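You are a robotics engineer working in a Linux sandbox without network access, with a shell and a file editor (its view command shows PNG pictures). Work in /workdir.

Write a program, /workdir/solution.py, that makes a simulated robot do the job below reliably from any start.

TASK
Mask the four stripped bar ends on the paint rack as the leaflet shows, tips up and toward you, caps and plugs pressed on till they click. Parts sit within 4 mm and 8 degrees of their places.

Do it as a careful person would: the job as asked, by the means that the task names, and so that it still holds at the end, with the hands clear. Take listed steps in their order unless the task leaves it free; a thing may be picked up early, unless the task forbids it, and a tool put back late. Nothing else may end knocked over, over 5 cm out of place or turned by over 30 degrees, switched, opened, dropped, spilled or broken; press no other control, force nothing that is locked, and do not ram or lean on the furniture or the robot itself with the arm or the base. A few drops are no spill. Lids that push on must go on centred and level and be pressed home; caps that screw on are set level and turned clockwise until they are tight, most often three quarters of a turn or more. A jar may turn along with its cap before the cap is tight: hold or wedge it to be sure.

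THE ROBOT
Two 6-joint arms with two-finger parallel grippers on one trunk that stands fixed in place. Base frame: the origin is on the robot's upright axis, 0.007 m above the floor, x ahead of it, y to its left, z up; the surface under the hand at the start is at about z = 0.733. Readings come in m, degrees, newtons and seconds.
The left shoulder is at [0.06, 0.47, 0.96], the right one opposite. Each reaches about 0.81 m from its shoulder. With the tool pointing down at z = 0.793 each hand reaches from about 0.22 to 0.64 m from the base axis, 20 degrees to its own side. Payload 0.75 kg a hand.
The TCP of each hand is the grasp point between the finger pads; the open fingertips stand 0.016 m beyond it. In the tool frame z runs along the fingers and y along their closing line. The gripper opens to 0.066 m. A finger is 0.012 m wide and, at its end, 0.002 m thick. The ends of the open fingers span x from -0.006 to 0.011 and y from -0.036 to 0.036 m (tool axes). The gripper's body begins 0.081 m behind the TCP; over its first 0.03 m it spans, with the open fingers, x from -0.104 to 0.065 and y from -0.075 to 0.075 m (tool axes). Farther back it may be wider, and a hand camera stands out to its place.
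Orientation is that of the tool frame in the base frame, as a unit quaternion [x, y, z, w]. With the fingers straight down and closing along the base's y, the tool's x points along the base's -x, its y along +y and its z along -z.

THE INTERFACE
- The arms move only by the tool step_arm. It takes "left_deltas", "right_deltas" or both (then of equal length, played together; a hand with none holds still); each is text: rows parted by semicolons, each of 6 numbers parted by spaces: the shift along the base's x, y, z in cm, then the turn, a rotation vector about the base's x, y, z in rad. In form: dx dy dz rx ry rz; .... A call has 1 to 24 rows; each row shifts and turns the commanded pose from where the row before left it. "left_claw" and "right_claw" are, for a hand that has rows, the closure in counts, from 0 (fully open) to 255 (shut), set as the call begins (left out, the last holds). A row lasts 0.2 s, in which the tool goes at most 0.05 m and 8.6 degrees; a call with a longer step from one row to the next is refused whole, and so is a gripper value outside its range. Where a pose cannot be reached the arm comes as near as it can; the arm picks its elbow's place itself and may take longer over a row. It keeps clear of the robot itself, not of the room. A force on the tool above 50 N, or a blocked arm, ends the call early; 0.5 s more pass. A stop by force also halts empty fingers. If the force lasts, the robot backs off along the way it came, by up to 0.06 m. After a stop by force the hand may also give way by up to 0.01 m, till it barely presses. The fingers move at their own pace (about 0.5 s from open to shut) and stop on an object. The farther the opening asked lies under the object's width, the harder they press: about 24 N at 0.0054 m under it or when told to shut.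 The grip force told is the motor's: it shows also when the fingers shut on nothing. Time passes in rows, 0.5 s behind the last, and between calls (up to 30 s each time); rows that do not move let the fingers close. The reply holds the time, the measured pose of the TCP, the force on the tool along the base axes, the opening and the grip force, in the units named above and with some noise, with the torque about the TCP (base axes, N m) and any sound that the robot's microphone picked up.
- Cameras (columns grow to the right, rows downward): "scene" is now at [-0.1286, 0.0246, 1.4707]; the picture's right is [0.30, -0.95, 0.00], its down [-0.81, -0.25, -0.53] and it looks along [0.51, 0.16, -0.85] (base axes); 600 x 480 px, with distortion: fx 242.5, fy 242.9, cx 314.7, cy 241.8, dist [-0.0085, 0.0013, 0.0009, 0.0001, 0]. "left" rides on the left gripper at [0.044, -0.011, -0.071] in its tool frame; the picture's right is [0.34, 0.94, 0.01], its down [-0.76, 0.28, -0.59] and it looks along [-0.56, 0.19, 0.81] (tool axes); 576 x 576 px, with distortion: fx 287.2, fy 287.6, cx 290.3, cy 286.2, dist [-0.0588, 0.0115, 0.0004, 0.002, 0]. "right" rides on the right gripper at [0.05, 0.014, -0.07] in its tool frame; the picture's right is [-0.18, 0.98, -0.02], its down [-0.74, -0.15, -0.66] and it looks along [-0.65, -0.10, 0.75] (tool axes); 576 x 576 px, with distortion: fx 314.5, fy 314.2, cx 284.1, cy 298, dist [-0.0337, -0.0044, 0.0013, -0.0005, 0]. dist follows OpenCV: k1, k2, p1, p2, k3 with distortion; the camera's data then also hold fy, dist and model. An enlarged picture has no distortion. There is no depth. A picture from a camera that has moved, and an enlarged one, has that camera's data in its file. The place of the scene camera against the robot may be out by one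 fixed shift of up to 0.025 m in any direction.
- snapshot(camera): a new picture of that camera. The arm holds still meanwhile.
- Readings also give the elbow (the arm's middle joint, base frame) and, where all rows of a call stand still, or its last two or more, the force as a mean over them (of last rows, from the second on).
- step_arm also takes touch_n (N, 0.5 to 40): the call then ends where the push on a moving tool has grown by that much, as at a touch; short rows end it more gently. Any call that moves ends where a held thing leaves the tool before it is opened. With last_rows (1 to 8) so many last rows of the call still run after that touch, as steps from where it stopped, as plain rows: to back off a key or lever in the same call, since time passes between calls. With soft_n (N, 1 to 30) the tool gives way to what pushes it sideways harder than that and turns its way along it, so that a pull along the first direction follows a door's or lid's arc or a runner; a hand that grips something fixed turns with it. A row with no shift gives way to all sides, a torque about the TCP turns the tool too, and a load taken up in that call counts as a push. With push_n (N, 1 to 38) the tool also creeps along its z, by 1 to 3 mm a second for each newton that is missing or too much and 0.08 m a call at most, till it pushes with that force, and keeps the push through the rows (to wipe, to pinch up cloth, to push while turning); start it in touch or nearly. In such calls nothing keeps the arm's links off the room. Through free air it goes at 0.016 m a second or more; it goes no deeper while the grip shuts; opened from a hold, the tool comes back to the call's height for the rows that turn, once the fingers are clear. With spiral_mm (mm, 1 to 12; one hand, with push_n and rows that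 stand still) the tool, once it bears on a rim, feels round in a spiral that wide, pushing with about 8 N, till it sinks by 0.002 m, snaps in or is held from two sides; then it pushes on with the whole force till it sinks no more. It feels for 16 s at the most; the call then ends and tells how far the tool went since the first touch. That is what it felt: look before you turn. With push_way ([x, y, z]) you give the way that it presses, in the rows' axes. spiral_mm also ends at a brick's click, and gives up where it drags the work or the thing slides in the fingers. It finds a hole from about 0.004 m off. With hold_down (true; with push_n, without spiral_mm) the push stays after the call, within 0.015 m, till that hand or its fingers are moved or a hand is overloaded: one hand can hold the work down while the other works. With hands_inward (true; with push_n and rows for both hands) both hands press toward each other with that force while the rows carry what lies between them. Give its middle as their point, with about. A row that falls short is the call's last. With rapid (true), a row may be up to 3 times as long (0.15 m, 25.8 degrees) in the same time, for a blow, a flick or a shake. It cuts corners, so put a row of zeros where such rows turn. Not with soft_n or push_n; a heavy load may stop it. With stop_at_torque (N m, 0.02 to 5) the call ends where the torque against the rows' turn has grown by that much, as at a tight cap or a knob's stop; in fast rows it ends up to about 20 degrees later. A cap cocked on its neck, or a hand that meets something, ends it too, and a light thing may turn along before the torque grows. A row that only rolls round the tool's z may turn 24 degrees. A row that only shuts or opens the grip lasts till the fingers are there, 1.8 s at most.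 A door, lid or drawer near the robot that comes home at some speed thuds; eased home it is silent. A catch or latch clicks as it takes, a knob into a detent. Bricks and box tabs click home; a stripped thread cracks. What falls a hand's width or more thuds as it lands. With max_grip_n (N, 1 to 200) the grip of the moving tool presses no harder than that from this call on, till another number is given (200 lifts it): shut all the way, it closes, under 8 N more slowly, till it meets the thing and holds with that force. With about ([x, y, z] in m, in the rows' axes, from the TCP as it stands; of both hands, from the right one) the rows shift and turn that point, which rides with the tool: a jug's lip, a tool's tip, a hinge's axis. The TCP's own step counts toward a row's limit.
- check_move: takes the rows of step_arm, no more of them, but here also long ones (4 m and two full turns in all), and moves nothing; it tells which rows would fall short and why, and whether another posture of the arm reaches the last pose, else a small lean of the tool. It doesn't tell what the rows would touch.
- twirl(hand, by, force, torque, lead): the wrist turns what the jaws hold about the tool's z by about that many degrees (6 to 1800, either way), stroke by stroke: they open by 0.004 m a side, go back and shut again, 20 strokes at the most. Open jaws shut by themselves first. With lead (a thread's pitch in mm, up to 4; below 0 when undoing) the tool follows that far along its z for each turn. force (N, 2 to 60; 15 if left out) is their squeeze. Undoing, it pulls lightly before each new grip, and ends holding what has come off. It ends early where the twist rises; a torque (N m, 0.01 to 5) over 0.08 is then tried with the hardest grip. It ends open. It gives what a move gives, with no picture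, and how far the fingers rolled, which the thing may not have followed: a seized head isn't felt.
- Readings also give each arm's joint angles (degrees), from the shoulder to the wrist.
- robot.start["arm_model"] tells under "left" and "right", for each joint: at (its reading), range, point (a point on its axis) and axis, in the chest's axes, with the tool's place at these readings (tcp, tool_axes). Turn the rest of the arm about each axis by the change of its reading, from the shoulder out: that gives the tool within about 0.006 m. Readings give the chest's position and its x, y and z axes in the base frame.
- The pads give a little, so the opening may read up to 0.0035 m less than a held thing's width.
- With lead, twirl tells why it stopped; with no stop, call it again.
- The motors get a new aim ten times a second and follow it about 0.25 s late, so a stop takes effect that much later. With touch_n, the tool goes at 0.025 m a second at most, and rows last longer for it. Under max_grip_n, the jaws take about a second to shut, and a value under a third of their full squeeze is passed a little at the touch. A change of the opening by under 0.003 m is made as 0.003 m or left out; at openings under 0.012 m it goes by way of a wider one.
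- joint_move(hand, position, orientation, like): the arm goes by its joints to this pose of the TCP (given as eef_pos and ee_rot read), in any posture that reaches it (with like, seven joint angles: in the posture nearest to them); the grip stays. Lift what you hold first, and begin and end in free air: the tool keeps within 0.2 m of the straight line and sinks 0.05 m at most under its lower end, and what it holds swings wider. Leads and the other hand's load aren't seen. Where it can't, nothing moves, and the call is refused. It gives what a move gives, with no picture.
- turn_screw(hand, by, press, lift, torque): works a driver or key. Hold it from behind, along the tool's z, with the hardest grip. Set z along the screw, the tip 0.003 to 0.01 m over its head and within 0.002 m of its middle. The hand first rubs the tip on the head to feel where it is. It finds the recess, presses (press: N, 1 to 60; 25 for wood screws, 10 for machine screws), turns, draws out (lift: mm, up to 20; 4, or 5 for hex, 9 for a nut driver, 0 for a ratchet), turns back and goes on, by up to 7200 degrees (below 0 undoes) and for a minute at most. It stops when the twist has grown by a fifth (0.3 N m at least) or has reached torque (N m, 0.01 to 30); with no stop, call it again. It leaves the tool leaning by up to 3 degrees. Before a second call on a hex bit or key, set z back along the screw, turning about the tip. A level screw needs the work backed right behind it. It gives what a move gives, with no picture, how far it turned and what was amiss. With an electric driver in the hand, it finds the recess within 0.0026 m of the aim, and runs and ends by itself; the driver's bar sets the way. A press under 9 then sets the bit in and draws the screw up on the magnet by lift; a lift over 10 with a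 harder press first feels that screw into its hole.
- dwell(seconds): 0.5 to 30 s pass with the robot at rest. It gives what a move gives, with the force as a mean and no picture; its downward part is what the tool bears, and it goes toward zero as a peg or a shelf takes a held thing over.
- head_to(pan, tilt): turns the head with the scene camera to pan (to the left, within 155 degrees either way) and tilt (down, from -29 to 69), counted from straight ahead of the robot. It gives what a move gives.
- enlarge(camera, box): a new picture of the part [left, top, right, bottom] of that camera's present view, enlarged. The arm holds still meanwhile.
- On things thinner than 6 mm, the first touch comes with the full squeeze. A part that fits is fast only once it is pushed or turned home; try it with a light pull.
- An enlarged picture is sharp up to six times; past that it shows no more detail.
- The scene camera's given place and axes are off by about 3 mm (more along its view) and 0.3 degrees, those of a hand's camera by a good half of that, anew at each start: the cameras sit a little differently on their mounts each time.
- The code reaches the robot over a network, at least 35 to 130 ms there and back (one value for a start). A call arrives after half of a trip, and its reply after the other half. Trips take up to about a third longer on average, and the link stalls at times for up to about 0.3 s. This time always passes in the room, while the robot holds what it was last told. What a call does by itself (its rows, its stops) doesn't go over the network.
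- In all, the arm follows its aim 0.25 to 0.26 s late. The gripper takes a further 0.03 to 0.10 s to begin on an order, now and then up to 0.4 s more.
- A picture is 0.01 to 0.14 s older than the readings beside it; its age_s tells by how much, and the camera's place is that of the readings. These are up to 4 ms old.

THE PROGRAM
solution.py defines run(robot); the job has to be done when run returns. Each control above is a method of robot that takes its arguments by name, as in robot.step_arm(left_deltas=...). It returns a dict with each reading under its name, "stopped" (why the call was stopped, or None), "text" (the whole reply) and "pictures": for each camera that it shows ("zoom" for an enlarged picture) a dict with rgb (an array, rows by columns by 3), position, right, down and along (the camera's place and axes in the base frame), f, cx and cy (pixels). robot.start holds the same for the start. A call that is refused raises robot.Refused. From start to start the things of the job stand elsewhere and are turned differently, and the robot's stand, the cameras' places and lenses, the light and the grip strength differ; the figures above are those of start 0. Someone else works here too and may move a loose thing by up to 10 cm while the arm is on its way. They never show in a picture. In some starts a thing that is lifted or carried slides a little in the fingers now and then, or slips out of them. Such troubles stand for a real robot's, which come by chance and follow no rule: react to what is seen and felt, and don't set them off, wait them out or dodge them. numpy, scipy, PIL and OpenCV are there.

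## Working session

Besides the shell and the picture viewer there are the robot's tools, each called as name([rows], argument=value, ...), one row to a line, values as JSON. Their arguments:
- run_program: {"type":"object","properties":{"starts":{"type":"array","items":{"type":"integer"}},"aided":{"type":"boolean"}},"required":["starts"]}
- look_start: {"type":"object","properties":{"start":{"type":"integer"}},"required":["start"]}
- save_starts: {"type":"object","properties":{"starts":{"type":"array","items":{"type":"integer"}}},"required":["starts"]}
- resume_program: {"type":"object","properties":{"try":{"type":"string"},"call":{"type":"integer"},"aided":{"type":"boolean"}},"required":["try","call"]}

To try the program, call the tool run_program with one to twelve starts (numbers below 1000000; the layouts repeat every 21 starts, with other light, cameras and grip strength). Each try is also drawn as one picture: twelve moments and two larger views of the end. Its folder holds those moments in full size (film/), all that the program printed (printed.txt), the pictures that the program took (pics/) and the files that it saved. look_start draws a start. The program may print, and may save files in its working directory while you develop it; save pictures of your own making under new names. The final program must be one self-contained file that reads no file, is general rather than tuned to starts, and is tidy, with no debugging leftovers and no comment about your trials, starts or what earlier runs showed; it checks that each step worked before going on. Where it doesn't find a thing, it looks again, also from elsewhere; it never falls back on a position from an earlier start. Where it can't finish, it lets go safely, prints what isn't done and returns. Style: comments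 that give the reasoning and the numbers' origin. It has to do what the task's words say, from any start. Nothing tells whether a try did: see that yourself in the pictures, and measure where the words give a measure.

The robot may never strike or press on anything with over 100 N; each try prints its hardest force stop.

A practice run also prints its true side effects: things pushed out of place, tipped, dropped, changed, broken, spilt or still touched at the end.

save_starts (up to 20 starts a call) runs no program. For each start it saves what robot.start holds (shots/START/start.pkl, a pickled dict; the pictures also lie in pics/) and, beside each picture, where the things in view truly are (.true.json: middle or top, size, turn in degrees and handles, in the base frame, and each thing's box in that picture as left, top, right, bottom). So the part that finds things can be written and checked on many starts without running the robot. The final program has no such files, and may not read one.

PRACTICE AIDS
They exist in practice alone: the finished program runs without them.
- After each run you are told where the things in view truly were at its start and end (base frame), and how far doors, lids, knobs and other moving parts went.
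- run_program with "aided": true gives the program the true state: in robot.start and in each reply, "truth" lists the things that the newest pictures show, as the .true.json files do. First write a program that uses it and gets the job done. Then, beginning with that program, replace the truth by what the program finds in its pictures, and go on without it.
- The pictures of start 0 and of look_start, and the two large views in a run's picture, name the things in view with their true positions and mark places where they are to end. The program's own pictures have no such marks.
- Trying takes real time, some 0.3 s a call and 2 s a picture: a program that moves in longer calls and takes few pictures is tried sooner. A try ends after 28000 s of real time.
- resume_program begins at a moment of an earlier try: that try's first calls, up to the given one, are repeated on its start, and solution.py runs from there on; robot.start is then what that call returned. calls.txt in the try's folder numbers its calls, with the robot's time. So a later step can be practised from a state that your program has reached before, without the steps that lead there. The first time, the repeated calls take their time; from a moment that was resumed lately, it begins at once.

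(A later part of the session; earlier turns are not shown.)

```bash
cd /workdir && wc -l src/*.py dev/*.py tools/*.py && cat src/a_base.py src/b_shape.py
```

```text
   114 src/a_base.py
   157 src/b_shape.py
    81 src/c_robot.py
   174 src/d_picture.py
   356 src/e_world.py
   171 src/f_search.py
   406 src/g_plan.py
   189 src/h_arm.py
   385 src/i_job.py
    46 dev/ctl.py
    55 dev/kin.py
   110 dev/trace.py
    31 tools/boxfit.py
     7 tools/build.py
     8 tools/ed.py
    41 tools/errfit.py
     6 tools/lib.py
   101 tools/mock.py
    12 tools/mont.py
    15 tools/plantest.py
    25 tools/rect.py
    72 tools/sfm.py
    84 tools/shapefit.py
     8 tools/snap.py
    20 tools/util.py
    21 tools/worlds.py
  2695 total
from collections import Counter, namedtuple
from contextlib import suppress
from itertools import combinations, permutations, product

import cv2
import numpy as np
from scipy.linalg import block_diag
from scipy.spatial import ConvexHull, cKDTree
from scipy.spatial.transform import Rotation

MM = 1e-3
DEG = np.pi / 180
EX, EY, EZ = np.eye(3)


class Mishap(Exception):
    """A step did not go as planned; the job takes stock and tries again."""


# ---------------------------------------------------------------- geometry

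def unit(v):
    return v / np.maximum(np.linalg.norm(v, axis=-1, keepdims=True), 1e-12)


def rot(vector):
    """Rotation matrix of a rotation vector."""
    return cv2.Rodrigues(np.array(vector, float))[0]


def rotvec(R):
    """Rotation vector of a rotation matrix."""
    return cv2.Rodrigues(np.ascontiguousarray(R[:3, :3]))[0].ravel()


def skew(v):
    return np.array([[0, -v[2], v[1]], [v[2], 0, -v[0]], [-v[1], v[0], 0]])


def frame(p=(0, 0, 0), R=np.eye(3)):
    T = np.eye(4)
    T[:3, :3], T[:3, 3] = R, p
    return T


def inverse(T):
    return frame(-T[:3, :3].T @ T[:3, 3], T[:3, :3].T)


def apply(T, points):
    return points @ T[:3, :3].T + T[:3, 3]


def shifted(T, shift):
    return frame(T[:3, 3] + shift, T[:3, :3])


def nudged(T, twist):
    """T shifted by twist[:3] and turned about its own origin by twist[3:]."""
    return frame(T[:3, 3] + twist[:3], rot(twist[3:]) @ T[:3, :3])


def spun(pose, like):
    """The pose turned about its own z to be as near to `like` as it can."""
    y = unit(np.cross(pose[:3, 2], like[:3, 0]))
    return frame(pose[:3, 3], np.c_[np.cross(y, pose[:3, 2]), y, pose[:3, 2]])


def twist_between(A, B):
    """The twist that nudges A into B."""
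    return np.concatenate([B[:3, 3] - A[:3, 3], rotvec(B[:3, :3] @ A[:3, :3].T)])


def lever(arm):
    """Carries a twist over to a point that lies `arm` away."""
    L = np.eye(6)
    L[:3, 3:] = -skew(arm)
    return L


def both(R):
    """Turns a twist's two halves by R."""
    B = np.zeros((6, 6))
    B[:3, :3] = B[3:, 3:] = R[:3, :3]
    return B


def spread(mm, degrees):
    """Covariance of a twist from its standard deviations."""
    return np.diag(np.r_[np.ones(3) * mm * MM, np.ones(3) * degrees * DEG] ** 2)


def steps(first, last, longest):
    """Evenly spaced values from first to last, no farther apart than `longest`."""
    return np.linspace(first, last, int(abs(last - first) / longest) + 2)


def eased(path):
    """The path with its last step slowed down, so that nothing swings past its end."""
    return list(path[:-1]) + [path[-2] + (path[-1] - path[-2]) * part for part in (.6, .9, 1)]


def heading(v):
    return np.arctan2(v[..., 1], v[..., 0])


def angle_between(a, b):
    return np.arccos(np.clip(unit(a) @ unit(b), -1, 1))


def wrapped(angle):
    return (angle + np.pi) % (2 * np.pi) - np.pi


# ---------------------------------------------------------------- shapes

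def behind_hull(planes, eye, points):
    """Which points a convex body (rows n, d with n.x + d <= 0) hides from the eye."""
    start = points @ planes[:, :3].T + planes[:, 3]
    rate = (eye - points) @ planes[:, :3].T + 1e-12
    cut = -start / rate
    return np.where(rate < 0, cut, 0).max(1, initial=0) < np.where(rate > 0, cut, 1).min(1, initial=1)


class Shape:
    """A thing's edges, and the tubes and blocks that can hide them. Built in mm, kept in m."""

    def __init__(self, spacing=2.5):
        self.spacing = spacing
        self.edges = np.zeros((0, 7))  # point, tangent, radius (> 0: a cylinder's outline)
        self.tubes = np.zeros((0, 9))  # start, axis, length, outer and inner radius
        self.blocks = []
        self.skin = np.zeros((0, 3))   # surface points, 2 mm apart at most

    def _edge(self, points, tangents, radius=0.0):
        rows = np.c_[points * MM, tangents + 0 * points, np.full(len(points), radius * MM)]
        self.edges = np.vstack([self.edges, rows])

    def line(self, a, b, radius=0.0):
        a, b = np.array(a, float), np.array(b, float)
        n = max(1, round(np.linalg.norm(b - a) / self.spacing))
        self._edge(a + np.outer((np.arange(n) + .5) / n, b - a), unit(b - a), radius)
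        return self

    def circles(self, *radius_height, origin=(0, 0, 0), axis=EZ):
        across = np.cross(EY, axis)
        for radius, height in radius_height:
            n = max(12, round(2 * np.pi * radius / self.spacing))
            angle = (np.arange(n) + .5)[:, None] * 2 * np.pi / n
            out = np.cos(angle) * across + np.sin(angle) * EY
            self._edge(origin + height * axis + radius * out, np.cross(axis, out))
        return self

    def tube(self, low, high, outer, inner=0.0, origin=(0, 0, 0), axis=EZ, outline=True):
        a, b = origin + low * axis, origin + high * axis
        if outline:
            self.line(a, b, outer).line(b, a, outer)
        # A little undersize, so that a body doesn't hide its own edges.
        sizes = [high - low - .2, outer - .1, inner and inner + .1]
        self.tubes = np.vstack([self.tubes, np.r_[(a + .1 * axis) * MM, axis, np.array(sizes) * MM]])
        rings = [(outer, h) for h in steps(low, high, 2)]
        for radius, height in rings + [(r, h) for r in steps(inner, outer, 2)[:-1] for h in (low, high)]:
            angle = steps(0, 2 * np.pi, 2 / max(radius, .1))[1:, None]
            out = np.cos(angle) * np.cross(EY, axis) + np.sin(angle) * EY
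            self.skin = np.vstack([self.skin, (origin + height * axis + radius * out) * MM])
        return self

    def block(self, half_x, half_y, height):
        corners = np.array([[1, 1, 0], [-1, 1, 0], [-1, -1, 0], [1, -1, 0]]) * [half_x, half_y, 0]
        for a, b in zip(corners, np.roll(corners, 1, 0)):
            self.line(a + height * EZ, b + height * EZ)  # the bottom edges are lost in shadow
        offsets = (.1 - np.array([half_x, half_y, height, half_x, half_y, 0])) * MM
        self.blocks.append(np.c_[np.vstack([np.eye(3), -np.eye(3)]), offsets])
        top = [(x, y, height) for x in steps(-half_x, half_x, 2) for y in steps(-half_y, half_y, 2)]
        self.skin = np.vstack([self.skin, np.array(top) * MM])
        return self

    def hides(self, eye, points):
        """Which points this shape hides from the eye (all in the shape's frame)."""
        start, axis = self.tubes[:, :3], self.tubes[:, 3:6]
        length, outer, inner = self.tubes[:, 6:].T
        ray = eye - points
        along = points @ axis.T - (start * axis).sum(1)
        rate = ray @ axis.T + 1e-12
        a = (ray * ray).sum(1)[:, None] - rate ** 2 + 1e-12
        b = (points * ray).sum(1)[:, None] - ray @ start.T - along * rate
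        c = ((points[:, None] - start) ** 2).sum(2) - along ** 2
        nearest, miss = -b / a, c - b * b / a
        in_wall = np.sqrt(np.maximum(outer ** 2 - miss, 0) / a)
        in_bore = np.sqrt(np.maximum(inner ** 2 - miss, 0) / a)
        ends = -along / rate, (length - along) / rate
        enter = np.maximum(np.maximum(np.minimum(*ends), nearest - in_wall), 0)
        leave = np.minimum(np.minimum(np.maximum(*ends), nearest + in_wall), 1)
        hidden = ((enter < leave) & ((enter < nearest - in_bore) | (leave > nearest + in_bore))).any(1)
        for planes in self.blocks:
            hidden |= behind_hull(planes, eye, points)
        return hidden

    def edge_points(self, eye):
        points, tangents, radius = self.edges[:, :3], self.edges[:, 3:6], self.edges[:, 6:]
        toward = eye - points
        toward -= tangents * (toward * tangents).sum(1, keepdims=True)
        cos = np.minimum(radius / np.linalg.norm(toward, axis=1, keepdims=True), 1)
        toward = unit(toward)
        return points + radius * (cos * toward + np.sqrt(1 - cos ** 2) * np.cross(tangents, toward))

    def outline(self, eye):
        """Points and tangents of the edges that show from the eye."""
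        points = self.edge_points(eye)
        shown = ~self.hides(eye, points)
        return points[shown], self.edges[shown, 3:6]


# Typical sizes in mm, measured on close-up pictures. Each part's origin is the middle of the end
# that goes first onto its seat, with z up. Their common scale is estimated anew each time.
RACK_HEIGHT, PIN_PITCH, PIN_HEIGHT = 15.5, 60.8, 26.3
SHOULDER, SPINDLE_HEIGHT, COLLAR_HEIGHT, RING_HEIGHT = 28.8, 70.3, 8.55, 22.8
CAP_HEIGHT, CAP_DEPTH, PLUG_HEIGHT, STEM, HOLDER_HEIGHT, PLUG_PITCH = 15.7, 8.3, 26.4, 10.7, 14.0, 45.1
TUBE_RADIUS, TUBE_HEIGHT, BEND_START, BEND_RADIUS, BEND, TIP_LENGTH = 10.8, 11.6, 68.5, 39.0, 40 * DEG, 25.0
HOLE_FLOOR = 4.8  # a plug in its holder stands this high over the table
TIP_AXIS = np.array([np.cos(BEND), 0, np.sin(BEND)])
ORDER = ("spindle", "collar", "bar", "cap", "plug")  # the leaflet's steps 2 to 6
# How far each kind slides along its seat from first touch to home.
TRAVEL = {"spindle": PIN_HEIGHT - 1.5, "collar": SPINDLE_HEIGHT - SHOULDER, "cap": CAP_DEPTH, "plug": STEM,
          "bar": SPINDLE_HEIGHT - SHOULDER - COLLAR_HEIGHT}


def on_bend(angle):
    return np.array([BEND_START + BEND_RADIUS * np.sin(angle), 0, TUBE_HEIGHT + BEND_RADIUS * (1 - np.cos(angle))])


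def pin_foot(number):
    return np.array([0, (number - 1.5) * PIN_PITCH, RACK_HEIGHT])


def make_shapes():
    spindle = Shape().circles((13.6, 0), (13.6, SHOULDER), (10.55, SHOULDER), (10.55, 68.2), (8.8, SPINDLE_HEIGHT))
    spindle.tube(0, SHOULDER, 13.6).tube(SHOULDER, 68.2, 10.55).tube(67, SPINDLE_HEIGHT, 8.8, outline=False)

    collar = Shape().circles((16, .2), (16, 8.35), (11.9, COLLAR_HEIGHT), (11, 7.6), (11, .95), (11.9, 0))
    collar.tube(.2, 8.35, 16, 11.9).tube(.95, 7.6, 16, 11, outline=False)

    cap = Shape().circles((11.7, 0), (16.05, 0), (16.05, 13.6), (14.6, CAP_HEIGHT))
    cap.tube(0, 13.6, 16.05, 11.7).tube(CAP_DEPTH, CAP_HEIGHT, 14.6, outline=False)

    plug = Shape(2).circles((6.2, 0), (8.2, 1.9), (8.2, STEM), (10.85, STEM), (10.85, 24.9), (9.4, PLUG_HEIGHT))
    plug.tube(1.9, STEM, 8.2).tube(STEM, 24.9, 10.85)
    plug.tube(0, 3, 6.2, outline=False).tube(24, PLUG_HEIGHT, 9.4, outline=False)

    bar = Shape(3).circles((16, 0), (16, RING_HEIGHT), (10.95, RING_HEIGHT), (10.95, 0))
    bar.tube(0, RING_HEIGHT, 16, 10.95).tube(14, BEND_START, TUBE_RADIUS, origin=TUBE_HEIGHT * EZ, axis=EX)
    bar.tube(3, RING_HEIGHT - 3, 5.5, origin=-18 * EX, outline=False)  # the clamp's ears
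    bend = [on_bend(angle) for angle in np.linspace(0, BEND, 5)]
    for a, b in zip(bend, bend[1:]):
        bar.tube(0, np.linalg.norm(b - a), TUBE_RADIUS, origin=a, axis=unit(b - a))
    bar.tube(0, TIP_LENGTH, TUBE_RADIUS, origin=bend[-1], axis=TIP_AXIS)
    bar.circles((TUBE_RADIUS, TIP_LENGTH), (8.55, TIP_LENGTH), origin=bend[-1], axis=TIP_AXIS)

    rack = Shape(7).block(31.1, 122.2, RACK_HEIGHT)
    rack.spacing = 2.5
    for number in range(4):
        rack.tube(0, PIN_HEIGHT - 1.5, 3.9, origin=pin_foot(number))
        rack.circles((3.9, PIN_HEIGHT - 1.5), (2.4, PIN_HEIGHT), origin=pin_foot(number))

    holder = Shape(5).block(17.6, 88.2, HOLDER_HEIGHT)
    return dict(spindle=spindle, collar=collar, bar=bar, cap=cap, plug=plug, rack=rack, holder=holder)


SHAPES = make_shapes()
```

```bash
cd /workdir && cat src/c_robot.py src/h_arm.py
```

```text
# ---------------------------------------------------------------- the robot's body

# Link lengths and ranges are those of robot.start["arm_model"]. Of the seven readings the third
# never moves, and the left arm counts three of the others the other way round.
SIDES = ("left", "right")
SHOULDERS = {"left": np.array([.06, .47, .96]), "right": np.array([.06, -.47, .96])}
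MIRROR = {"left": np.array([-1, 1, 1, -1, 1, -1]), "right": np.ones(6)}
UPPER_ARM, FOREARM, HAND = np.array([.0595, 0, .3]), .3, .2
JOINT_LOW = np.array([-175, -104, 2, -175, -105, -175]) * DEG
JOINT_HIGH = np.array([175, 70, 178, 175, 126, 175]) * DEG
WIDEST = .066


def arm_pose(side, q):
    """The tool's pose at these joint angles, and its twist per joint (6 x 6)."""
    waist = rot(EZ * q[0])
    elbow = SHOULDERS[side] + waist @ rot(EY * q[1]) @ UPPER_ARM
    forearm = waist @ rot(EY * (q[1] + q[2])) @ rot(EZ * q[3])
    wrist = elbow + FOREARM * forearm[:, 2]
    R = forearm @ rot(EY * q[4]) @ rot(EZ * q[5])
    tcp = wrist + HAND * R[:, 2]
    axes = np.array([EZ, waist[:, 1], waist[:, 1], forearm[:, 2], forearm[:, 1], R[:, 2]])
    points = np.array([SHOULDERS[side], SHOULDERS[side], elbow, wrist, wrist, wrist])
    return frame(tcp, R), np.c_[np.cross(axes, tcp - points), axes].T


def arm_joints(side, tools, roll_near=0.0):
    """Joint angles (..., 6) for tool poses (..., 4, 4), elbow up; nan where out of reach.

    Of the wrist's two solutions, this is the one whose forearm roll is nearer to roll_near.
    """
    wrist = tools[..., :3, 3] - HAND * tools[..., :3, 2] - SHOULDERS[side]
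    waist, out, up = heading(wrist), np.hypot(wrist[..., 0], wrist[..., 1]), wrist[..., 2]
    upper, crank = np.linalg.norm(UPPER_ARM), np.arctan2(UPPER_ARM[0], UPPER_ARM[2])
    cos = (out ** 2 + up ** 2 - upper ** 2 - FOREARM ** 2) / (2 * upper * FOREARM)
    bend = np.arccos(np.where(abs(cos) < 1, cos, np.nan))
    pitch = np.arctan2(out, up) - np.arctan2(FOREARM * np.sin(bend), upper + FOREARM * cos) + bend
    cw, sw, cp, sp = np.cos(waist), np.sin(waist), np.cos(pitch), np.sin(pitch)
    forearm = np.stack([cw * cp, sw * cp, -sp, -sw, cw, 0 * cw, cw * sp, sw * sp, cp], -1)
    M = forearm.reshape(np.shape(waist) + (3, 3)) @ tools[..., :3, :3]
    sign = np.where(M[..., 0, 2] * np.cos(roll_near) + M[..., 1, 2] * np.sin(roll_near) < 0, -1, 1)
    return np.stack([waist, pitch - bend - crank, bend + crank,
                     np.arctan2(sign * M[..., 1, 2], sign * M[..., 0, 2]),
                     sign * np.arccos(np.clip(M[..., 2, 2], -1, 1)),
                     np.arctan2(sign * M[..., 2, 1], -sign * M[..., 2, 0])], -1)


def refined_joints(side, q, tool):
    """Joint readings come in tenths of a degree, a mm at the tool; the tool's pose is told finer."""
    T, J = arm_pose(side, q)
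    weight = 1 / np.repeat([.1 * MM, .1 * DEG], 3)
    A = J * weight[:, None]
    return q + np.linalg.solve(A.T @ A + np.eye(6) / (.1 * DEG) ** 2, A.T @ (weight * twist_between(T, tool)))


def read_joints(reply, side):
    q = np.array(reply[side + "_joint angles"])[[0, 1, 3, 4, 5, 6]] * DEG * MIRROR[side]
    tool = frame(reply[side + "_eef_pos"], Rotation.from_quat(reply[side + "_ee_rot"]).as_matrix())
    return refined_joints(side, q, tool)


# One finger as a convex body, in mm in the tool frame, with y counted from its pad. This and the
# boxes of the hand (x, y and z ranges) were read off pictures of one hand taken by the other.
FINGER_CORNERS = MM * np.array([(x, y, z) for z, xs, ys in (
    (15.7, (-2.5, 10), (0, 2)), (-35, (-20, 20), (5, 25)), (-55, (-26, 31), (7, 28)), (-75, (-19, 22), (7, 28)))
    for x in xs for y in ys])
FINGER = ConvexHull(FINGER_CORNERS)
HAND_BOXES = MM * np.array([
    [(-36, 31), (-77, 77), (-110, -75)],    # finger rail
    [(-60, 35), (-35, 35), (-200, -110)],   # motor and wrist
    [(-113, -60), (-25, 25), (-138, -93)],  # unused camera on the back of the hand
])


def behind_fingers(opening, eye, points):
    """Which points the two fingers hide from the eye (tool frame)."""
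    pad = EY * opening / 2
    return (behind_hull(FINGER.equations, eye - pad, points - pad)
            | behind_hull(FINGER.equations, eye * [1, -1, 1] - pad, points * [1, -1, 1] - pad))


# ---------------------------------------------------------------- moving

def friction(q):
    """How far each joint's command has to lead it to move it, and how far gravity takes it along.

    Measured by reversing the joints; both grow with the lever of the weight that a joint bears.
    """
    forearm = .7 * FOREARM * np.sin(q[1] + q[2])
    whole = forearm + UPPER_ARM[0] * np.cos(q[1]) + UPPER_ARM[2] * np.sin(q[1])
    return (np.array([.12, .5 + 1.65 * whole, .33 + .5 * forearm, .06, .16, .02]) * DEG,
            np.array([0, 3 * whole, 2.7 * forearm, 0, 0, 0]) * DEG)


STIFFNESS = np.array([43, 265, 227, 78, 37, 10.4])      # N m a radian, from how the joints give under load
SCATTER = np.array([.06, .12, .16, .05, .1, .05]) * DEG  # of where a joint that was moved comes to rest
STILL = np.zeros(6)


class Arm:
    """Moves one tool to true poses.

    A joint starts to move only once its command leads it by its friction band. So the rows carry
    that lead along, and turn it round wherever the joint turns round. The joints are also springs
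    of very different stiffness: to push straight, each is wound up by its own share of the force.
    """

    def __init__(self, robot, world, side):
        self.robot, self.world, self.side = robot, world, side
        self.lens = robot.start["pictures"][side]
        self.lead = np.zeros(6)    # command less joint angle, without gravity's share
        self.strain = np.zeros(6)  # the part of the lead that is meant to push
        self.reply = robot.start
        self.clicked = False

    @property
    def q(self):
        return self.world.joints[self.side] + self.world.x[World.OFFSETS[self.side]]

    @property
    def tool(self):
        return self.world.tool(self.side)[0]

    @property
    def opening(self):
        return self.world.opening[self.side]

    def joints_for(self, tool, roll_near):
        q = arm_joints(self.side, nudged(tool, -self.world.x[World.WOBBLE[self.side]]), roll_near)
        if not ((q > JOINT_LOW) & (q < JOINT_HIGH)).all():
            raise Mishap("a pose is out of the %s arm's reach" % self.side)
        return q

    def listen(self, reply):
        self.clicked |= any(sound in str(reply.get("heard")) for sound in ("snap", "click"))

    def send(self, rows, opening=None):
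        """Play rows of twists (m, rad)."""
        options = {}
        if opening is not None:
            options[self.side + "_claw"] = int(np.clip(round(255 * (1 - opening / WIDEST)), 0, 255))
        for first in range(0, len(rows), 24):
            options[self.side + "_deltas"] = ";".join(
                "%.2f %.2f %.2f %.3f %.3f %.3f" % (*row[:3] * 100, *row[3:]) for row in rows[first:first + 24])
            self.reply = self.robot.step_arm(**options)
            self.world.read(self.reply)
            self.listen(self.reply)
            if self.reply["stopped"]:  # the robot has set the command to where the arm is
                self.lead, self.strain = friction(self.q)[1], np.zeros(6)
                raise Mishap("the %s arm was %s" % (self.side, self.reply["stopped"]))

    def rows(self, commands):
        """Rows that take the command from the first of these true joint angles through the others."""
        offsets = self.world.x[World.OFFSETS[self.side]]
        at, rows = arm_pose(self.side, commands[0] - offsets)[0], []
        for q in commands[1:]:
            goal = arm_pose(self.side, q - offsets)[0]
            whole = twist_between(at, goal)
            for left in range(int(max(np.linalg.norm(whole[:3]) / .049, np.linalg.norm(whole[3:]) / .147)), -1, -1):
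                row = twist_between(at, goal) / (left + 1)
                rows.append(np.r_[row[:3].round(4), row[3:].round(3)])  # as the robot rounds them
                at = nudged(at, rows[-1])
        return rows

    def follow(self, path, opening=None, strain=None):
        """Go through a list of true joint angles; in touch with something if a strain is given."""
        start = q = self.q
        band, sag = friction(q)
        # A joint that is to stay is eased off its band's edge, or the command's jitter would move it.
        idle = np.maximum(band - 2.5 * SCATTER, 0)
        lead, way = np.clip(self.lead - self.strain, -idle, idle), np.zeros(6)
        commands, strains = [q + self.lead - sag], np.linspace(self.strain, STILL if strain is None else strain, len(path) + 1)
        for goal, self.strain in zip(path, strains[1:]):
            way = np.where(abs(goal - q) > .02 * DEG, np.sign(goal - q), way)
            if len(commands) == 1:
                commands.append(q + np.where(way, way * band, lead) + strains[0] - sag)
            q, (band, sag) = goal, friction(goal)
            commands.append(q + np.where(way, way * band, lead) + self.strain - sag)
        self.send(self.rows(commands) + [STILL], opening)
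        self.lead = commands[-1] + sag - self.q
        if strain is None:  # in free air a joint that has moved shows where its band ends
            gone = abs(self.q - start)
            trust = np.clip(gone / DEG, .4, 1) * (gone > SCATTER / 2) * abs(way)
            self.lead = np.clip(self.lead + trust * (way * band - self.lead), -band, band)

    def line(self, goal, step=10 * MM, **options):
        start, path = self.tool, [self.q]
        whole = twist_between(start, goal)
        n = int(max(np.linalg.norm(whole[:3]) / step, np.linalg.norm(whole[3:]) / .1)) + 1
        for i in range(n):
            path.append(self.joints_for(nudged(start, whole * (i + 1) / n), path[-1][3]))
        self.follow(eased(path)[1:], **options)

    def correction(self, goal, point, axis, across, along):
        """How far the tool's `point` is from where goal puts it, in units of the given distances
        (and of 0.7 degrees), and the joint angles that set it right.

        Each of the big joints scatters by a mm at the tool, so it is moved only where that pays.
        """
        weight = np.eye(6) / (.7 * DEG)
        weight[:3, :3] = (np.eye(3) - np.outer(axis, axis)) / across + np.outer(axis, axis) / along
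        weight = weight @ lever(goal[:3, :3] @ point)
        now, per_joint = arm_pose(self.side, self.q)
        error, A = weight @ twist_between(self.tool, goal), weight @ per_joint
        choices = []
        for big in product((0, 1), repeat=3):
            used, change, rest = A * np.r_[big, 1, 1, 1], np.zeros(6), error
            for _ in range(2):
                change += np.linalg.solve(used.T @ used + np.eye(6) / (8 * DEG) ** 2, used.T @ rest)
                rest = error - weight @ twist_between(now, arm_pose(self.side, self.q + change)[0])
            choices.append((rest @ rest + np.sum((used * SCATTER) ** 2) / 2, tuple(change)))
        return max(np.linalg.norm(error[:3]), np.linalg.norm(error[3:]) / 1.5), self.q + min(choices)[1]

    def settle(self, goal, point=PAD, axis=EZ, across=.7 * MM, along=1.2 * MM, tries=8):
        """Edge the tool on until its `point` is within these distances of where goal puts it."""
        for left in range(tries, -1, -1):
            error, q = self.correction(goal, point, axis, across, along)
            if error < 1 + .08 * (tries - left) or not left:
                return error
            self.follow([q])

    def pushing(self, force, point):
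        """The strain with which the tool pushes by this force at its `point`."""
        tool, per_joint = arm_pose(self.side, self.q)
        return force @ (lever(tool[:3, :3] @ point) @ per_joint)[:3] / STIFFNESS

    def bear_on(self, q, direction, point, most):
        """From these joint angles push harder and harder, up to `most` newtons or till it clicks."""
        band, sag = friction(q)
        for force in range(3, most + 1, 3):
            if self.clicked:
                break
            self.strain = self.pushing(direction * force, point)
            command = q + self.strain + np.clip(2 * self.strain, -band, band) - sag
            try:
                self.send(self.rows([self.q + self.lead - sag, command]) + [STILL])
            except Mishap:  # the robot's own limit ends the push
                return
            self.lead = command + sag - self.q
        self.relax()

    def relax(self):
        """Stop pushing, so that the hand won't jump when it lets go."""
        if self.strain.any() or (abs(self.lead) > friction(self.q)[0] + .7 * DEG).any():
            self.follow([self.q], strain=STILL)

    def grip(self, opening):
        self.send(2 * [STILL], opening)

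    def picture(self, points=None):
        """A picture from this hand, enlarged on these points if there are any."""
        world, lens = self.world, self.lens
        size = np.shape(lens["rgb"])[0]
        middle, half = np.full(2, size / 2), size / 2
        if points is not None:
            seen = apply(inverse(self.tool @ world.mounts[self.side]), points)
            seen[:, 2] = np.maximum(seen[:, 2], .02)
            pixels = np.clip(lens["f"] * seen[:, :2] / seen[:, 2:] + (lens["cx"], lens["cy"]), 0, size)
            half = min(np.ptp(pixels, axis=0).max() / 2 + lens["f"] * .025 / seen[:, 2].mean(), half)
            middle = np.clip((pixels.min(0) + pixels.max(0)) / 2, half, size - half)
        box = [int(edge) for edge in np.r_[middle - half, middle + half]]
        reply = self.robot.enlarge(camera=self.side, box=box)
        self.listen(reply)
        picture = Picture(self.side, reply["pictures"]["zoom"])
        tool = picture.told @ inverse(world.mounts[self.side])
        world.joints[self.side] = refined_joints(self.side, world.joints[self.side], tool)
        world.prepare(picture)
        return picture
```

```bash
cd /workdir && cat src/i_job.py
```

```text
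# ---------------------------------------------------------------- the job

# How far under its width the grip is told to close on each kind, in mm. 3 mm gives about 6 N,
# which leaves the thin cap round; 8 mm gives the full force.
SQUEEZE = {"spindle": 8, "collar": 6, "bar": 8, "cap": 3, "plug": 8}
CLICKING = ("cap", "plug")


def leaning(side, x, y, z, azimuth=0, lean=0):
    """A tool pose given for the right arm (m, degrees), mirrored for the left one."""
    mirror = -1 if side == "left" else 1
    return frame([x, mirror * y, z], rot(EZ * mirror * azimuth * DEG) @ rot(EY * (180 - lean) * DEG))


def same_spin(kind, pose, like):
    """A part's pose with the spin of `like`, if the part is round."""
    return pose if kind == "bar" else spun(pose, like)


class Job:
    def __init__(self, robot):
        self.robot = robot
        self.world = World(robot.start)
        self.arms = {side: Arm(robot, self.world, side) for side in SIDES}
        self.clutter = None

    # ---- getting about

    def travel(self, arm, tool, opening=None):
        """Take a hand, with what it holds, over everything to a pose in free air."""
        world, goal = self.world, arm.joints_for(tool, 0)
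        if self.clutter is None:  # nothing is known yet, but the hands start well over the table
            return arm.follow(eased([arm.q] + joint_line(arm.q, goal))[1:])
        hand = [finger_points(arm.opening), finger_points(opening or arm.opening)]
        hand += [world.skin(thing.shape, inverse(arm.tool) @ world.pose(thing))[::7]
                 for thing in world.known() if thing.hand == arm.side]
        room = Room(world, self.clutter)
        arm.follow(route(room, arm.side, arm.q, goal, np.vstack(hand + [body_points(world, arm.side)])), opening=opening)

    def park(self, *sides):
        """Over its own shoulder's line a hand is out of the scene camera's view and the other's way."""
        for side in sides:
            tool = leaning(side, .3, -.45, self.world.table + .31)
            if np.linalg.norm(self.arms[side].tool[:3, 3] - tool[:3, 3]) > .04:
                self.travel(self.arms[side], tool)

    # ---- looking

    def overview(self):
        """The whole work area from the scene camera, put together from six enlarged parts."""
        self.park(*SIDES)
        corners = np.array([(x, y, self.world.table) for x in (.2, .84) for y in (-.56, .56)])
        pixels = self.wide.project(apply(inverse(self.wide.told), corners))
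        low, high = np.maximum(pixels.min(0), 0), np.minimum(pixels.max(0), self.wide.size)
        tile = self.wide.size * ((high - low) / (2.85, 1.9) / self.wide.size).max()
        boxes = [np.r_[u, v, u + tile[0], v + tile[1]] for v in (low[1], high[1] - tile[1])
                 for u in np.linspace(low[0], high[0] - tile[0], 3)]
        picture = Picture("scene", stitched([
            self.robot.enlarge(camera="scene", box=[int(edge) for edge in box])["pictures"]["zoom"] for box in boxes]))
        self.world.prepare(picture)
        return picture

    def get_to_know(self):
        world = self.world
        self.park(*SIDES)
        self.robot.head_to(pan=0, tilt=50)
        self.wide = Picture("scene", self.robot.snapshot(camera="scene")["pictures"]["scene"])
        picture = self.overview()
        find_upright(world, picture)
        self.clutter = Clutter(world, picture)
        for arm in self.arms.values():
            self.calibrate(arm)
        self.clutter = Clutter(world, picture)

    def viewpoints(self, side):
        """Tool poses in free air from which a hand's camera looks over the table."""
        room = Room(self.world, self.clutter)
        grid = product((.28, .36, .44, .52), (-.42, -.3, -.18, -.06, .06), self.world.table + np.array([.17, .25]),
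                       (-60, 10, 80, 140), (0, 22))
        tools = [leaning(side, *entry) for entry in grid]
        return [tool for tool in tools
                if posture_cost(arm_joints(side, tool)) < 1.5 and room.hand_cost(side, tool, WIDEST, -.03 * EZ) < .1]

    def calibrate(self, arm):
        """Learn an arm's joint offsets from the four views that tell the most."""
        world, useful = self.world, 0
        views = [(tool, world.preview(arm.side, arm_joints(arm.side, tool))) for tool in self.viewpoints(arm.side)]
        for _ in range(10):
            # A bearing is good to about 2 mrad.
            gains = [np.linalg.slogdet(np.eye(len(H)) + H @ world.P @ H.T / .002 ** 2)[1] * (len(H) >= 8) for _, H in views]
            self.travel(arm, views.pop(np.argmax(gains))[0])
            useful += len(world.observe(arm.picture(), world.known(), at_least=3)) >= 3
            if useful == 4:
                return self.park(arm.side)
        raise Mishap("the %s hand's camera doesn't show the parts" % arm.side)

    def look(self, arm, *bodies, but=None):
        """Look closely at some (kind, pose) and learn from what shows; returns the picture and the sightings."""
        picture = arm.picture(np.vstack([self.world.skin(SHAPES[kind], pose)[::10] for kind, pose in bodies]))
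        return picture, self.world.observe(picture, [thing for thing in self.world.known() if thing is not but])

    def look_at_held(self, arm, thing, *bodies):
        """See how a part sits in the fingers, where it may have slid or swung."""
        world = self.world
        held = inverse(arm.tool) @ world.pose(thing)
        to_origin = lever(held[:3, 3] - PAD)
        world.loosen(thing.slot, to_origin @ spread([.6, .1, .6], [.4, 1.2, .4]) @ to_origin.T)
        picture, seen = self.look(arm, (thing.kind, world.pose(thing)), *bodies, but=thing)
        poses = [arm.tool @ frame(PAD + EZ * slid * MM, rot(EY * swing * DEG)) @ frame(-PAD) @ held
                 for slid in (-4, 0, 4) for swing in range(-28, 29, 4)]
        near = world.match(picture, [thing]).get(thing)
        wide = world.sight(picture, thing, poses, 8 * MM)
        if wide and (not near or wide.merit > 1.2 * near.merit):
            world.put_in_hand(thing, arm.side, inverse(arm.tool) @ world.from_picture(picture, wide.pose), spread(3, 4))
            near = wide
        if not near or not world.absorb(picture, {thing: near}):
            raise Mishap("the %s doesn't show in the hand" % thing.kind)

    def inspect(self, arm, thing):
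        """Look whether a part that was left on its seat is all the way on."""
        world, kind, number = self.world, thing.kind, thing.seat
        world.jostle(number)
        seat, travel = spun(world.seat(kind, number), world.pose(thing)), TRAVEL[kind] * world.scale * MM
        picture, _ = self.look(arm, (kind, seat), (kind, seat @ frame(EZ * travel)), but=thing)
        seat = spun(world.seat(kind, number), seat)
        poses = [seat @ frame(EZ * proud, rot(EZ * yaw * DEG))
                 for proud in steps(0, travel, 3 * MM) for yaw in ((-4, 0, 4) if kind == "bar" else (0,))]
        sighting = world.sight(picture, thing, poses, 2 * MM)
        if sighting:
            world.put_on_seat(thing, number, (inverse(seat) @ world.from_picture(picture, sighting.pose))[2, 3])
        if not sighting or not world.absorb(picture, {thing: sighting}):
            thing.known = False
            raise Mishap("the %s doesn't show on its seat" % kind)
        thing.home = world.proud(thing) < 2 * MM and (arm.clicked or kind not in CLICKING)

    def take_stock(self):
        """Look over the whole table for what has moved or gone missing."""
        world = self.world
        picture = self.overview()
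        seen = world.observe(picture, world.known())
        for thing in world.known():
            if thing is not world.rack and thing.seat is None and thing not in seen and world.in_view(picture, thing):
                thing.known = False
        world.prepare(picture)
        find_upright(world, picture)
        if any(world.missing(kind) for kind in ORDER):
            raise RuntimeError("missing")

    # ---- handling

    def approach(self, arm, thing, carry, opening, way=None):
        """Hover over a part and look at it; returns the exact tool pose for the carry and the way back from it."""
        world, tool = self.world, carry.start @ inverse(carry.held)
        way = way_up(tool) if way is None else way
        self.park(*(side for side in SIDES if side != arm.side))
        self.travel(arm, shifted(tool, way), opening)
        world.loosen(thing.slot, spread([.7, .7, 0], [0, 0, .5]))
        if thing not in self.look(arm, (thing.kind, carry.start))[1] and thing.seat is None:
            thing.known = False
            raise Mishap("the %s isn't where it was" % thing.kind)
        return same_spin(thing.kind, world.pose(thing), carry.start) @ inverse(carry.held), way

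    def descend(self, arm, tool, way):
        if arm.correction(shifted(tool, way), PAD, unit(way), 3 * MM, .02)[0] > 1:
            arm.line(shifted(tool, .8 * way))
        arm.line(shifted(tool, unit(way) * MM), 8 * MM)
        arm.settle(tool, across=1 * MM, along=1 * MM)

    def grips(self, arm, kind):
        """Whether the opening is that of a held part; the pads give by up to 3.5 mm."""
        width = WIDTH[kind] * self.world.scale * MM
        return max(width - 4.5 * MM, width - (SQUEEZE[kind] - .7) * MM, .7 * MM) < arm.opening < width + 2 * MM

    def let_go(self, arm, kind, way):
        arm.relax()
        arm.grip(WIDTH[kind] * self.world.scale * MM + 2 * PLAY)
        arm.line(shifted(arm.tool, way))

    def pick(self, arm, thing, carry):
        world, kind = self.world, thing.kind
        width = WIDTH[kind] * world.scale * MM
        tool, way = self.approach(arm, thing, carry, width + 2 * PLAY)
        self.descend(arm, tool, way)
        arm.grip(width - SQUEEZE[kind] * MM)
        if not self.grips(arm, kind):
            self.let_go(arm, kind, way)
            raise Mishap("the fingers missed the %s" % kind)
        held = inverse(arm.tool) @ tool @ carry.held
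        turn = rot(EY * twist_between(carry.held, held)[4])
        slid = (apply(held @ inverse(carry.held), PAD) - PAD) * [1, 0, 1]
        held = frame(PAD + slid, turn) @ frame(-PAD) @ carry.held
        to_origin = lever(held[:3, 3] - PAD)
        world.put_in_hand(thing, arm.side, held, to_origin @ spread([.5, .4, .5], [1, 1.5, 1]) @ to_origin.T)
        arm.line(shifted(arm.tool, way))
        self.look_at_held(arm, thing)

    def aim(self, arm, thing, pose):
        """The tool pose that puts the held part at this pose, and the part's origin in the tool."""
        now = self.world.pose(thing)
        held = inverse(arm.tool) @ now
        return same_spin(thing.kind, pose, now) @ inverse(held), held[:3, 3]

    def bring(self, arm, thing, carry, way):
        """Carry the held part to that far short of the carry's end."""
        held = same_spin(thing.kind, inverse(arm.tool) @ self.world.pose(thing), carry.held)
        self.travel(arm, shifted(carry.end @ inverse(held), way))

    def set_down(self, arm, thing, carry):
        world, kind = self.world, thing.kind
        self.bring(arm, thing, carry, EZ * 20 * MM)
        with suppress(Mishap):  # even a part that doesn't show is safest on the table
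            self.look_at_held(arm, thing)
        tool, point = self.aim(arm, thing, carry.end)
        arm.line(shifted(tool, EZ * 3 * MM), 8 * MM)
        arm.settle(shifted(tool, EZ * 3 * MM), point, across=3 * MM, along=2 * MM)
        arm.line(tool, strain=STILL)
        pose = world.pose(thing)
        world.put_on_table(thing, frame(np.r_[pose[:2, 3], carry.end[2, 3]], carry.end[:3, :3]), 2)
        self.let_go(arm, kind, way_up(tool))

    def line_up(self, arm, thing, number):
        """Hold a part 2 mm before its seat, by pictures that show both.

        Returns the tool's pose with the part home, the part's origin in the tool, and the seat's axis.
        """
        world, kind = self.world, thing.kind
        travel = TRAVEL[kind] * world.scale * MM
        for gap, across in ((8 * MM, 2 * MM), (2 * MM, .7 * MM)):
            self.look_at_held(arm, thing, (kind, world.seat(kind, number) @ frame(EZ * travel / 3)))
            seat = world.seat(kind, number)
            axis, (home, point) = seat[:3, 2], self.aim(arm, thing, seat)
            goal = shifted(home, axis * (travel + gap))
            if not np.isfinite(posture_cost(arm.joints_for(home, arm.q[3]), spare=0)):
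                raise Mishap("the %s has turned too far in the fingers" % kind)
            if gap > 5 * MM:
                arm.line(goal, 6 * MM)
            arm.settle(goal, point, axis, across, gap / 4 + 1.3 * MM)
        return home, point, axis

    def slide(self, arm, home, point, axis, travel, end):
        """Edge a held part along its seat till it is `end` short of home; returns whether it has entered.

        Steps are short till it is past the chamfers. Where it stalls it gets a push of a few newtons.
        """
        stalls, before, step = 0, np.inf, 0
        for _ in range(24):
            off = apply(arm.tool, point) - apply(home, point)
            left = off @ axis
            entered = left < travel - min(5 * MM, .6 * (travel - end))
            stalls += step > 0 and before - left < .25 * step
            if left < end + .9 * MM or stalls > (4 if entered else 3):
                break
            before, step = left, min(left - end, 7 * MM if entered else 2.5 * MM)
            if left > travel and np.linalg.norm(off - left * axis) > 1.3 * MM:
                step = 0
            q = arm.correction(shifted(home, axis * (left - step)), point, axis, (1.2 if entered else .6) * MM, MM)[1]
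            arm.follow([q], strain=arm.pushing(-axis * (3 if entered else 1.5) * max(stalls - 1, 0), point))
        return entered

    def mount(self, arm, thing, carry, number):
        world, kind = self.world, thing.kind
        way, travel = way_off(world, kind, carry.end), TRAVEL[kind] * world.scale * MM
        self.bring(arm, thing, carry, way)
        arm.clicked = False
        for _ in range(3):
            home, point, axis = self.line_up(arm, thing, number)
            if self.slide(arm, home, point, axis, travel, let_go_at(world, kind)):
                break
            arm.relax()
            arm.line(shifted(home, way))
            world.jostle(number)
        else:
            raise Mishap("the %s doesn't go on" % kind)
        if kind == "plug":
            arm.bear_on(arm.correction(home, point, axis, MM, MM)[1], -axis, point, 15)
        world.put_on_seat(thing, number)
        self.let_go(arm, kind, way - axis * let_go_at(world, kind))
        self.inspect(arm, thing)

    def press(self, thing):
        """Press a mounted part home with the fingertips. A grip would slip on the thin cap."""
        world, kind = self.world, thing.kind
        planner = Planner(world, kind, presses(kind, world.scale))
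        axis = world.seat(kind, thing.seat)[:3, 2]
        room = Room(world, self.clutter, [thing, world.mounted("spindle", thing.seat)])
        carry = planner.carry(planner.stations(room, world.pose(thing), axis * .025))
        if not carry.side:
            raise Mishap("no hand can get at the %s to press it" % kind)
        arm, tip = self.arms[carry.side], TIP_CORNERS[1]
        tool, way = self.approach(arm, thing, carry, planner.ways.opening, axis * .025)
        arm.clicked = False
        arm.line(shifted(tool, axis * 3 * MM), 8 * MM)
        arm.settle(shifted(tool, axis * 2.5 * MM), tip, axis, 1.5 * MM, 2 * MM)
        q = arm.correction(shifted(tool, -axis * MM), tip, axis, MM, MM)[1]
        arm.follow([q], strain=STILL)
        arm.bear_on(q, -axis, tip, 33 if kind in CLICKING else 9)
        arm.line(shifted(tool, way))
        self.inspect(arm, thing)

    def square_up(self, bar):
        """Swing a mounted bar end square to the rack, by closing the fingers where its tube should be."""
        world, planner = self.world, self.schedule.planners["bar"]
        carry = planner.carry(planner.stations(Room(world, self.clutter, [bar]), world.pose(bar)))
        if not carry.side:
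            raise Mishap("no hand can get at a bar end to square it")
        arm = self.arms[carry.side]
        tool, way = self.approach(arm, bar, carry, planner.ways.opening)
        self.descend(arm, tool, way)
        arm.grip(WIDTH["bar"] * world.scale * MM - 3 * MM)
        goal = spun(world.pose(bar), world.seat("bar", bar.seat)) @ inverse(carry.held)
        for _ in range(2):
            arm.line(goal, 4 * MM, strain=STILL)
        world.swing(bar.seat, -world.skew(bar))
        self.let_go(arm, "bar", way)
        self.inspect(arm, bar)

    # ---- the whole

    def next_carry(self, kind):
        return self.schedule.next_carry(kind)

    def next_step(self):
        """Do the first thing that is still to be done; False if there is none."""
        world = self.world
        for kind in ORDER:
            for thing in world.known(kind):
                if thing.seat is not None and not thing.home and self.tries["press", thing] < 3:
                    self.tries["press", thing] += 1
                    self.press(thing)
                    return True
            if world.open_seats(kind):
                thing, carry, number = self.next_carry(kind)
                arm = self.arms[carry.side]
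                self.pick(arm, thing, carry)
                if number is None:
                    self.set_down(arm, thing, carry)
                else:
                    self.mount(arm, thing, carry, number)
                return True
        self.take_stock()
        for bar in world.known("bar"):
            # One degree is 2 mm at the plug.
            if abs(world.skew(bar)) > 1.0 * DEG and self.tries["square", bar] < 3:
                self.tries["square", bar] += 1
                self.square_up(bar)
                return True
        return False

    def recover(self):
        """Set down whatever is still held, and find out how things stand."""
        world = self.world
        for arm in self.arms.values():
            arm.relax()
            thing = world.held(arm.side)
            if thing and self.grips(arm, thing.kind):
                ways = self.schedule.planners[thing.kind].ways
                ways = Ways((inverse(arm.tool) @ world.pose(thing))[None], np.zeros(1), ways.opening)
                carry = Planner(world, thing.kind, ways, [arm.side]).to_table(
                    self.schedule.room(done=ORDER), upright_poses(thing.kind))
                self.set_down(arm, thing, carry)
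            elif thing:
                thing.known = False
        self.take_stock()

    def fresh(self):
        self.schedule = Schedule(self.world, self.clutter)
        self.tries = Counter()

    def run(self):
        self.get_to_know()
        self.fresh()
        for attempt in range(8):
            try:
                if attempt:
                    self.recover()
                while self.next_step():
                    pass
                return
            except Mishap as mishap:
                print("Trying again:", mishap)


def run(robot):
    cv2.setNumThreads(1)
    Job(robot).run()
```

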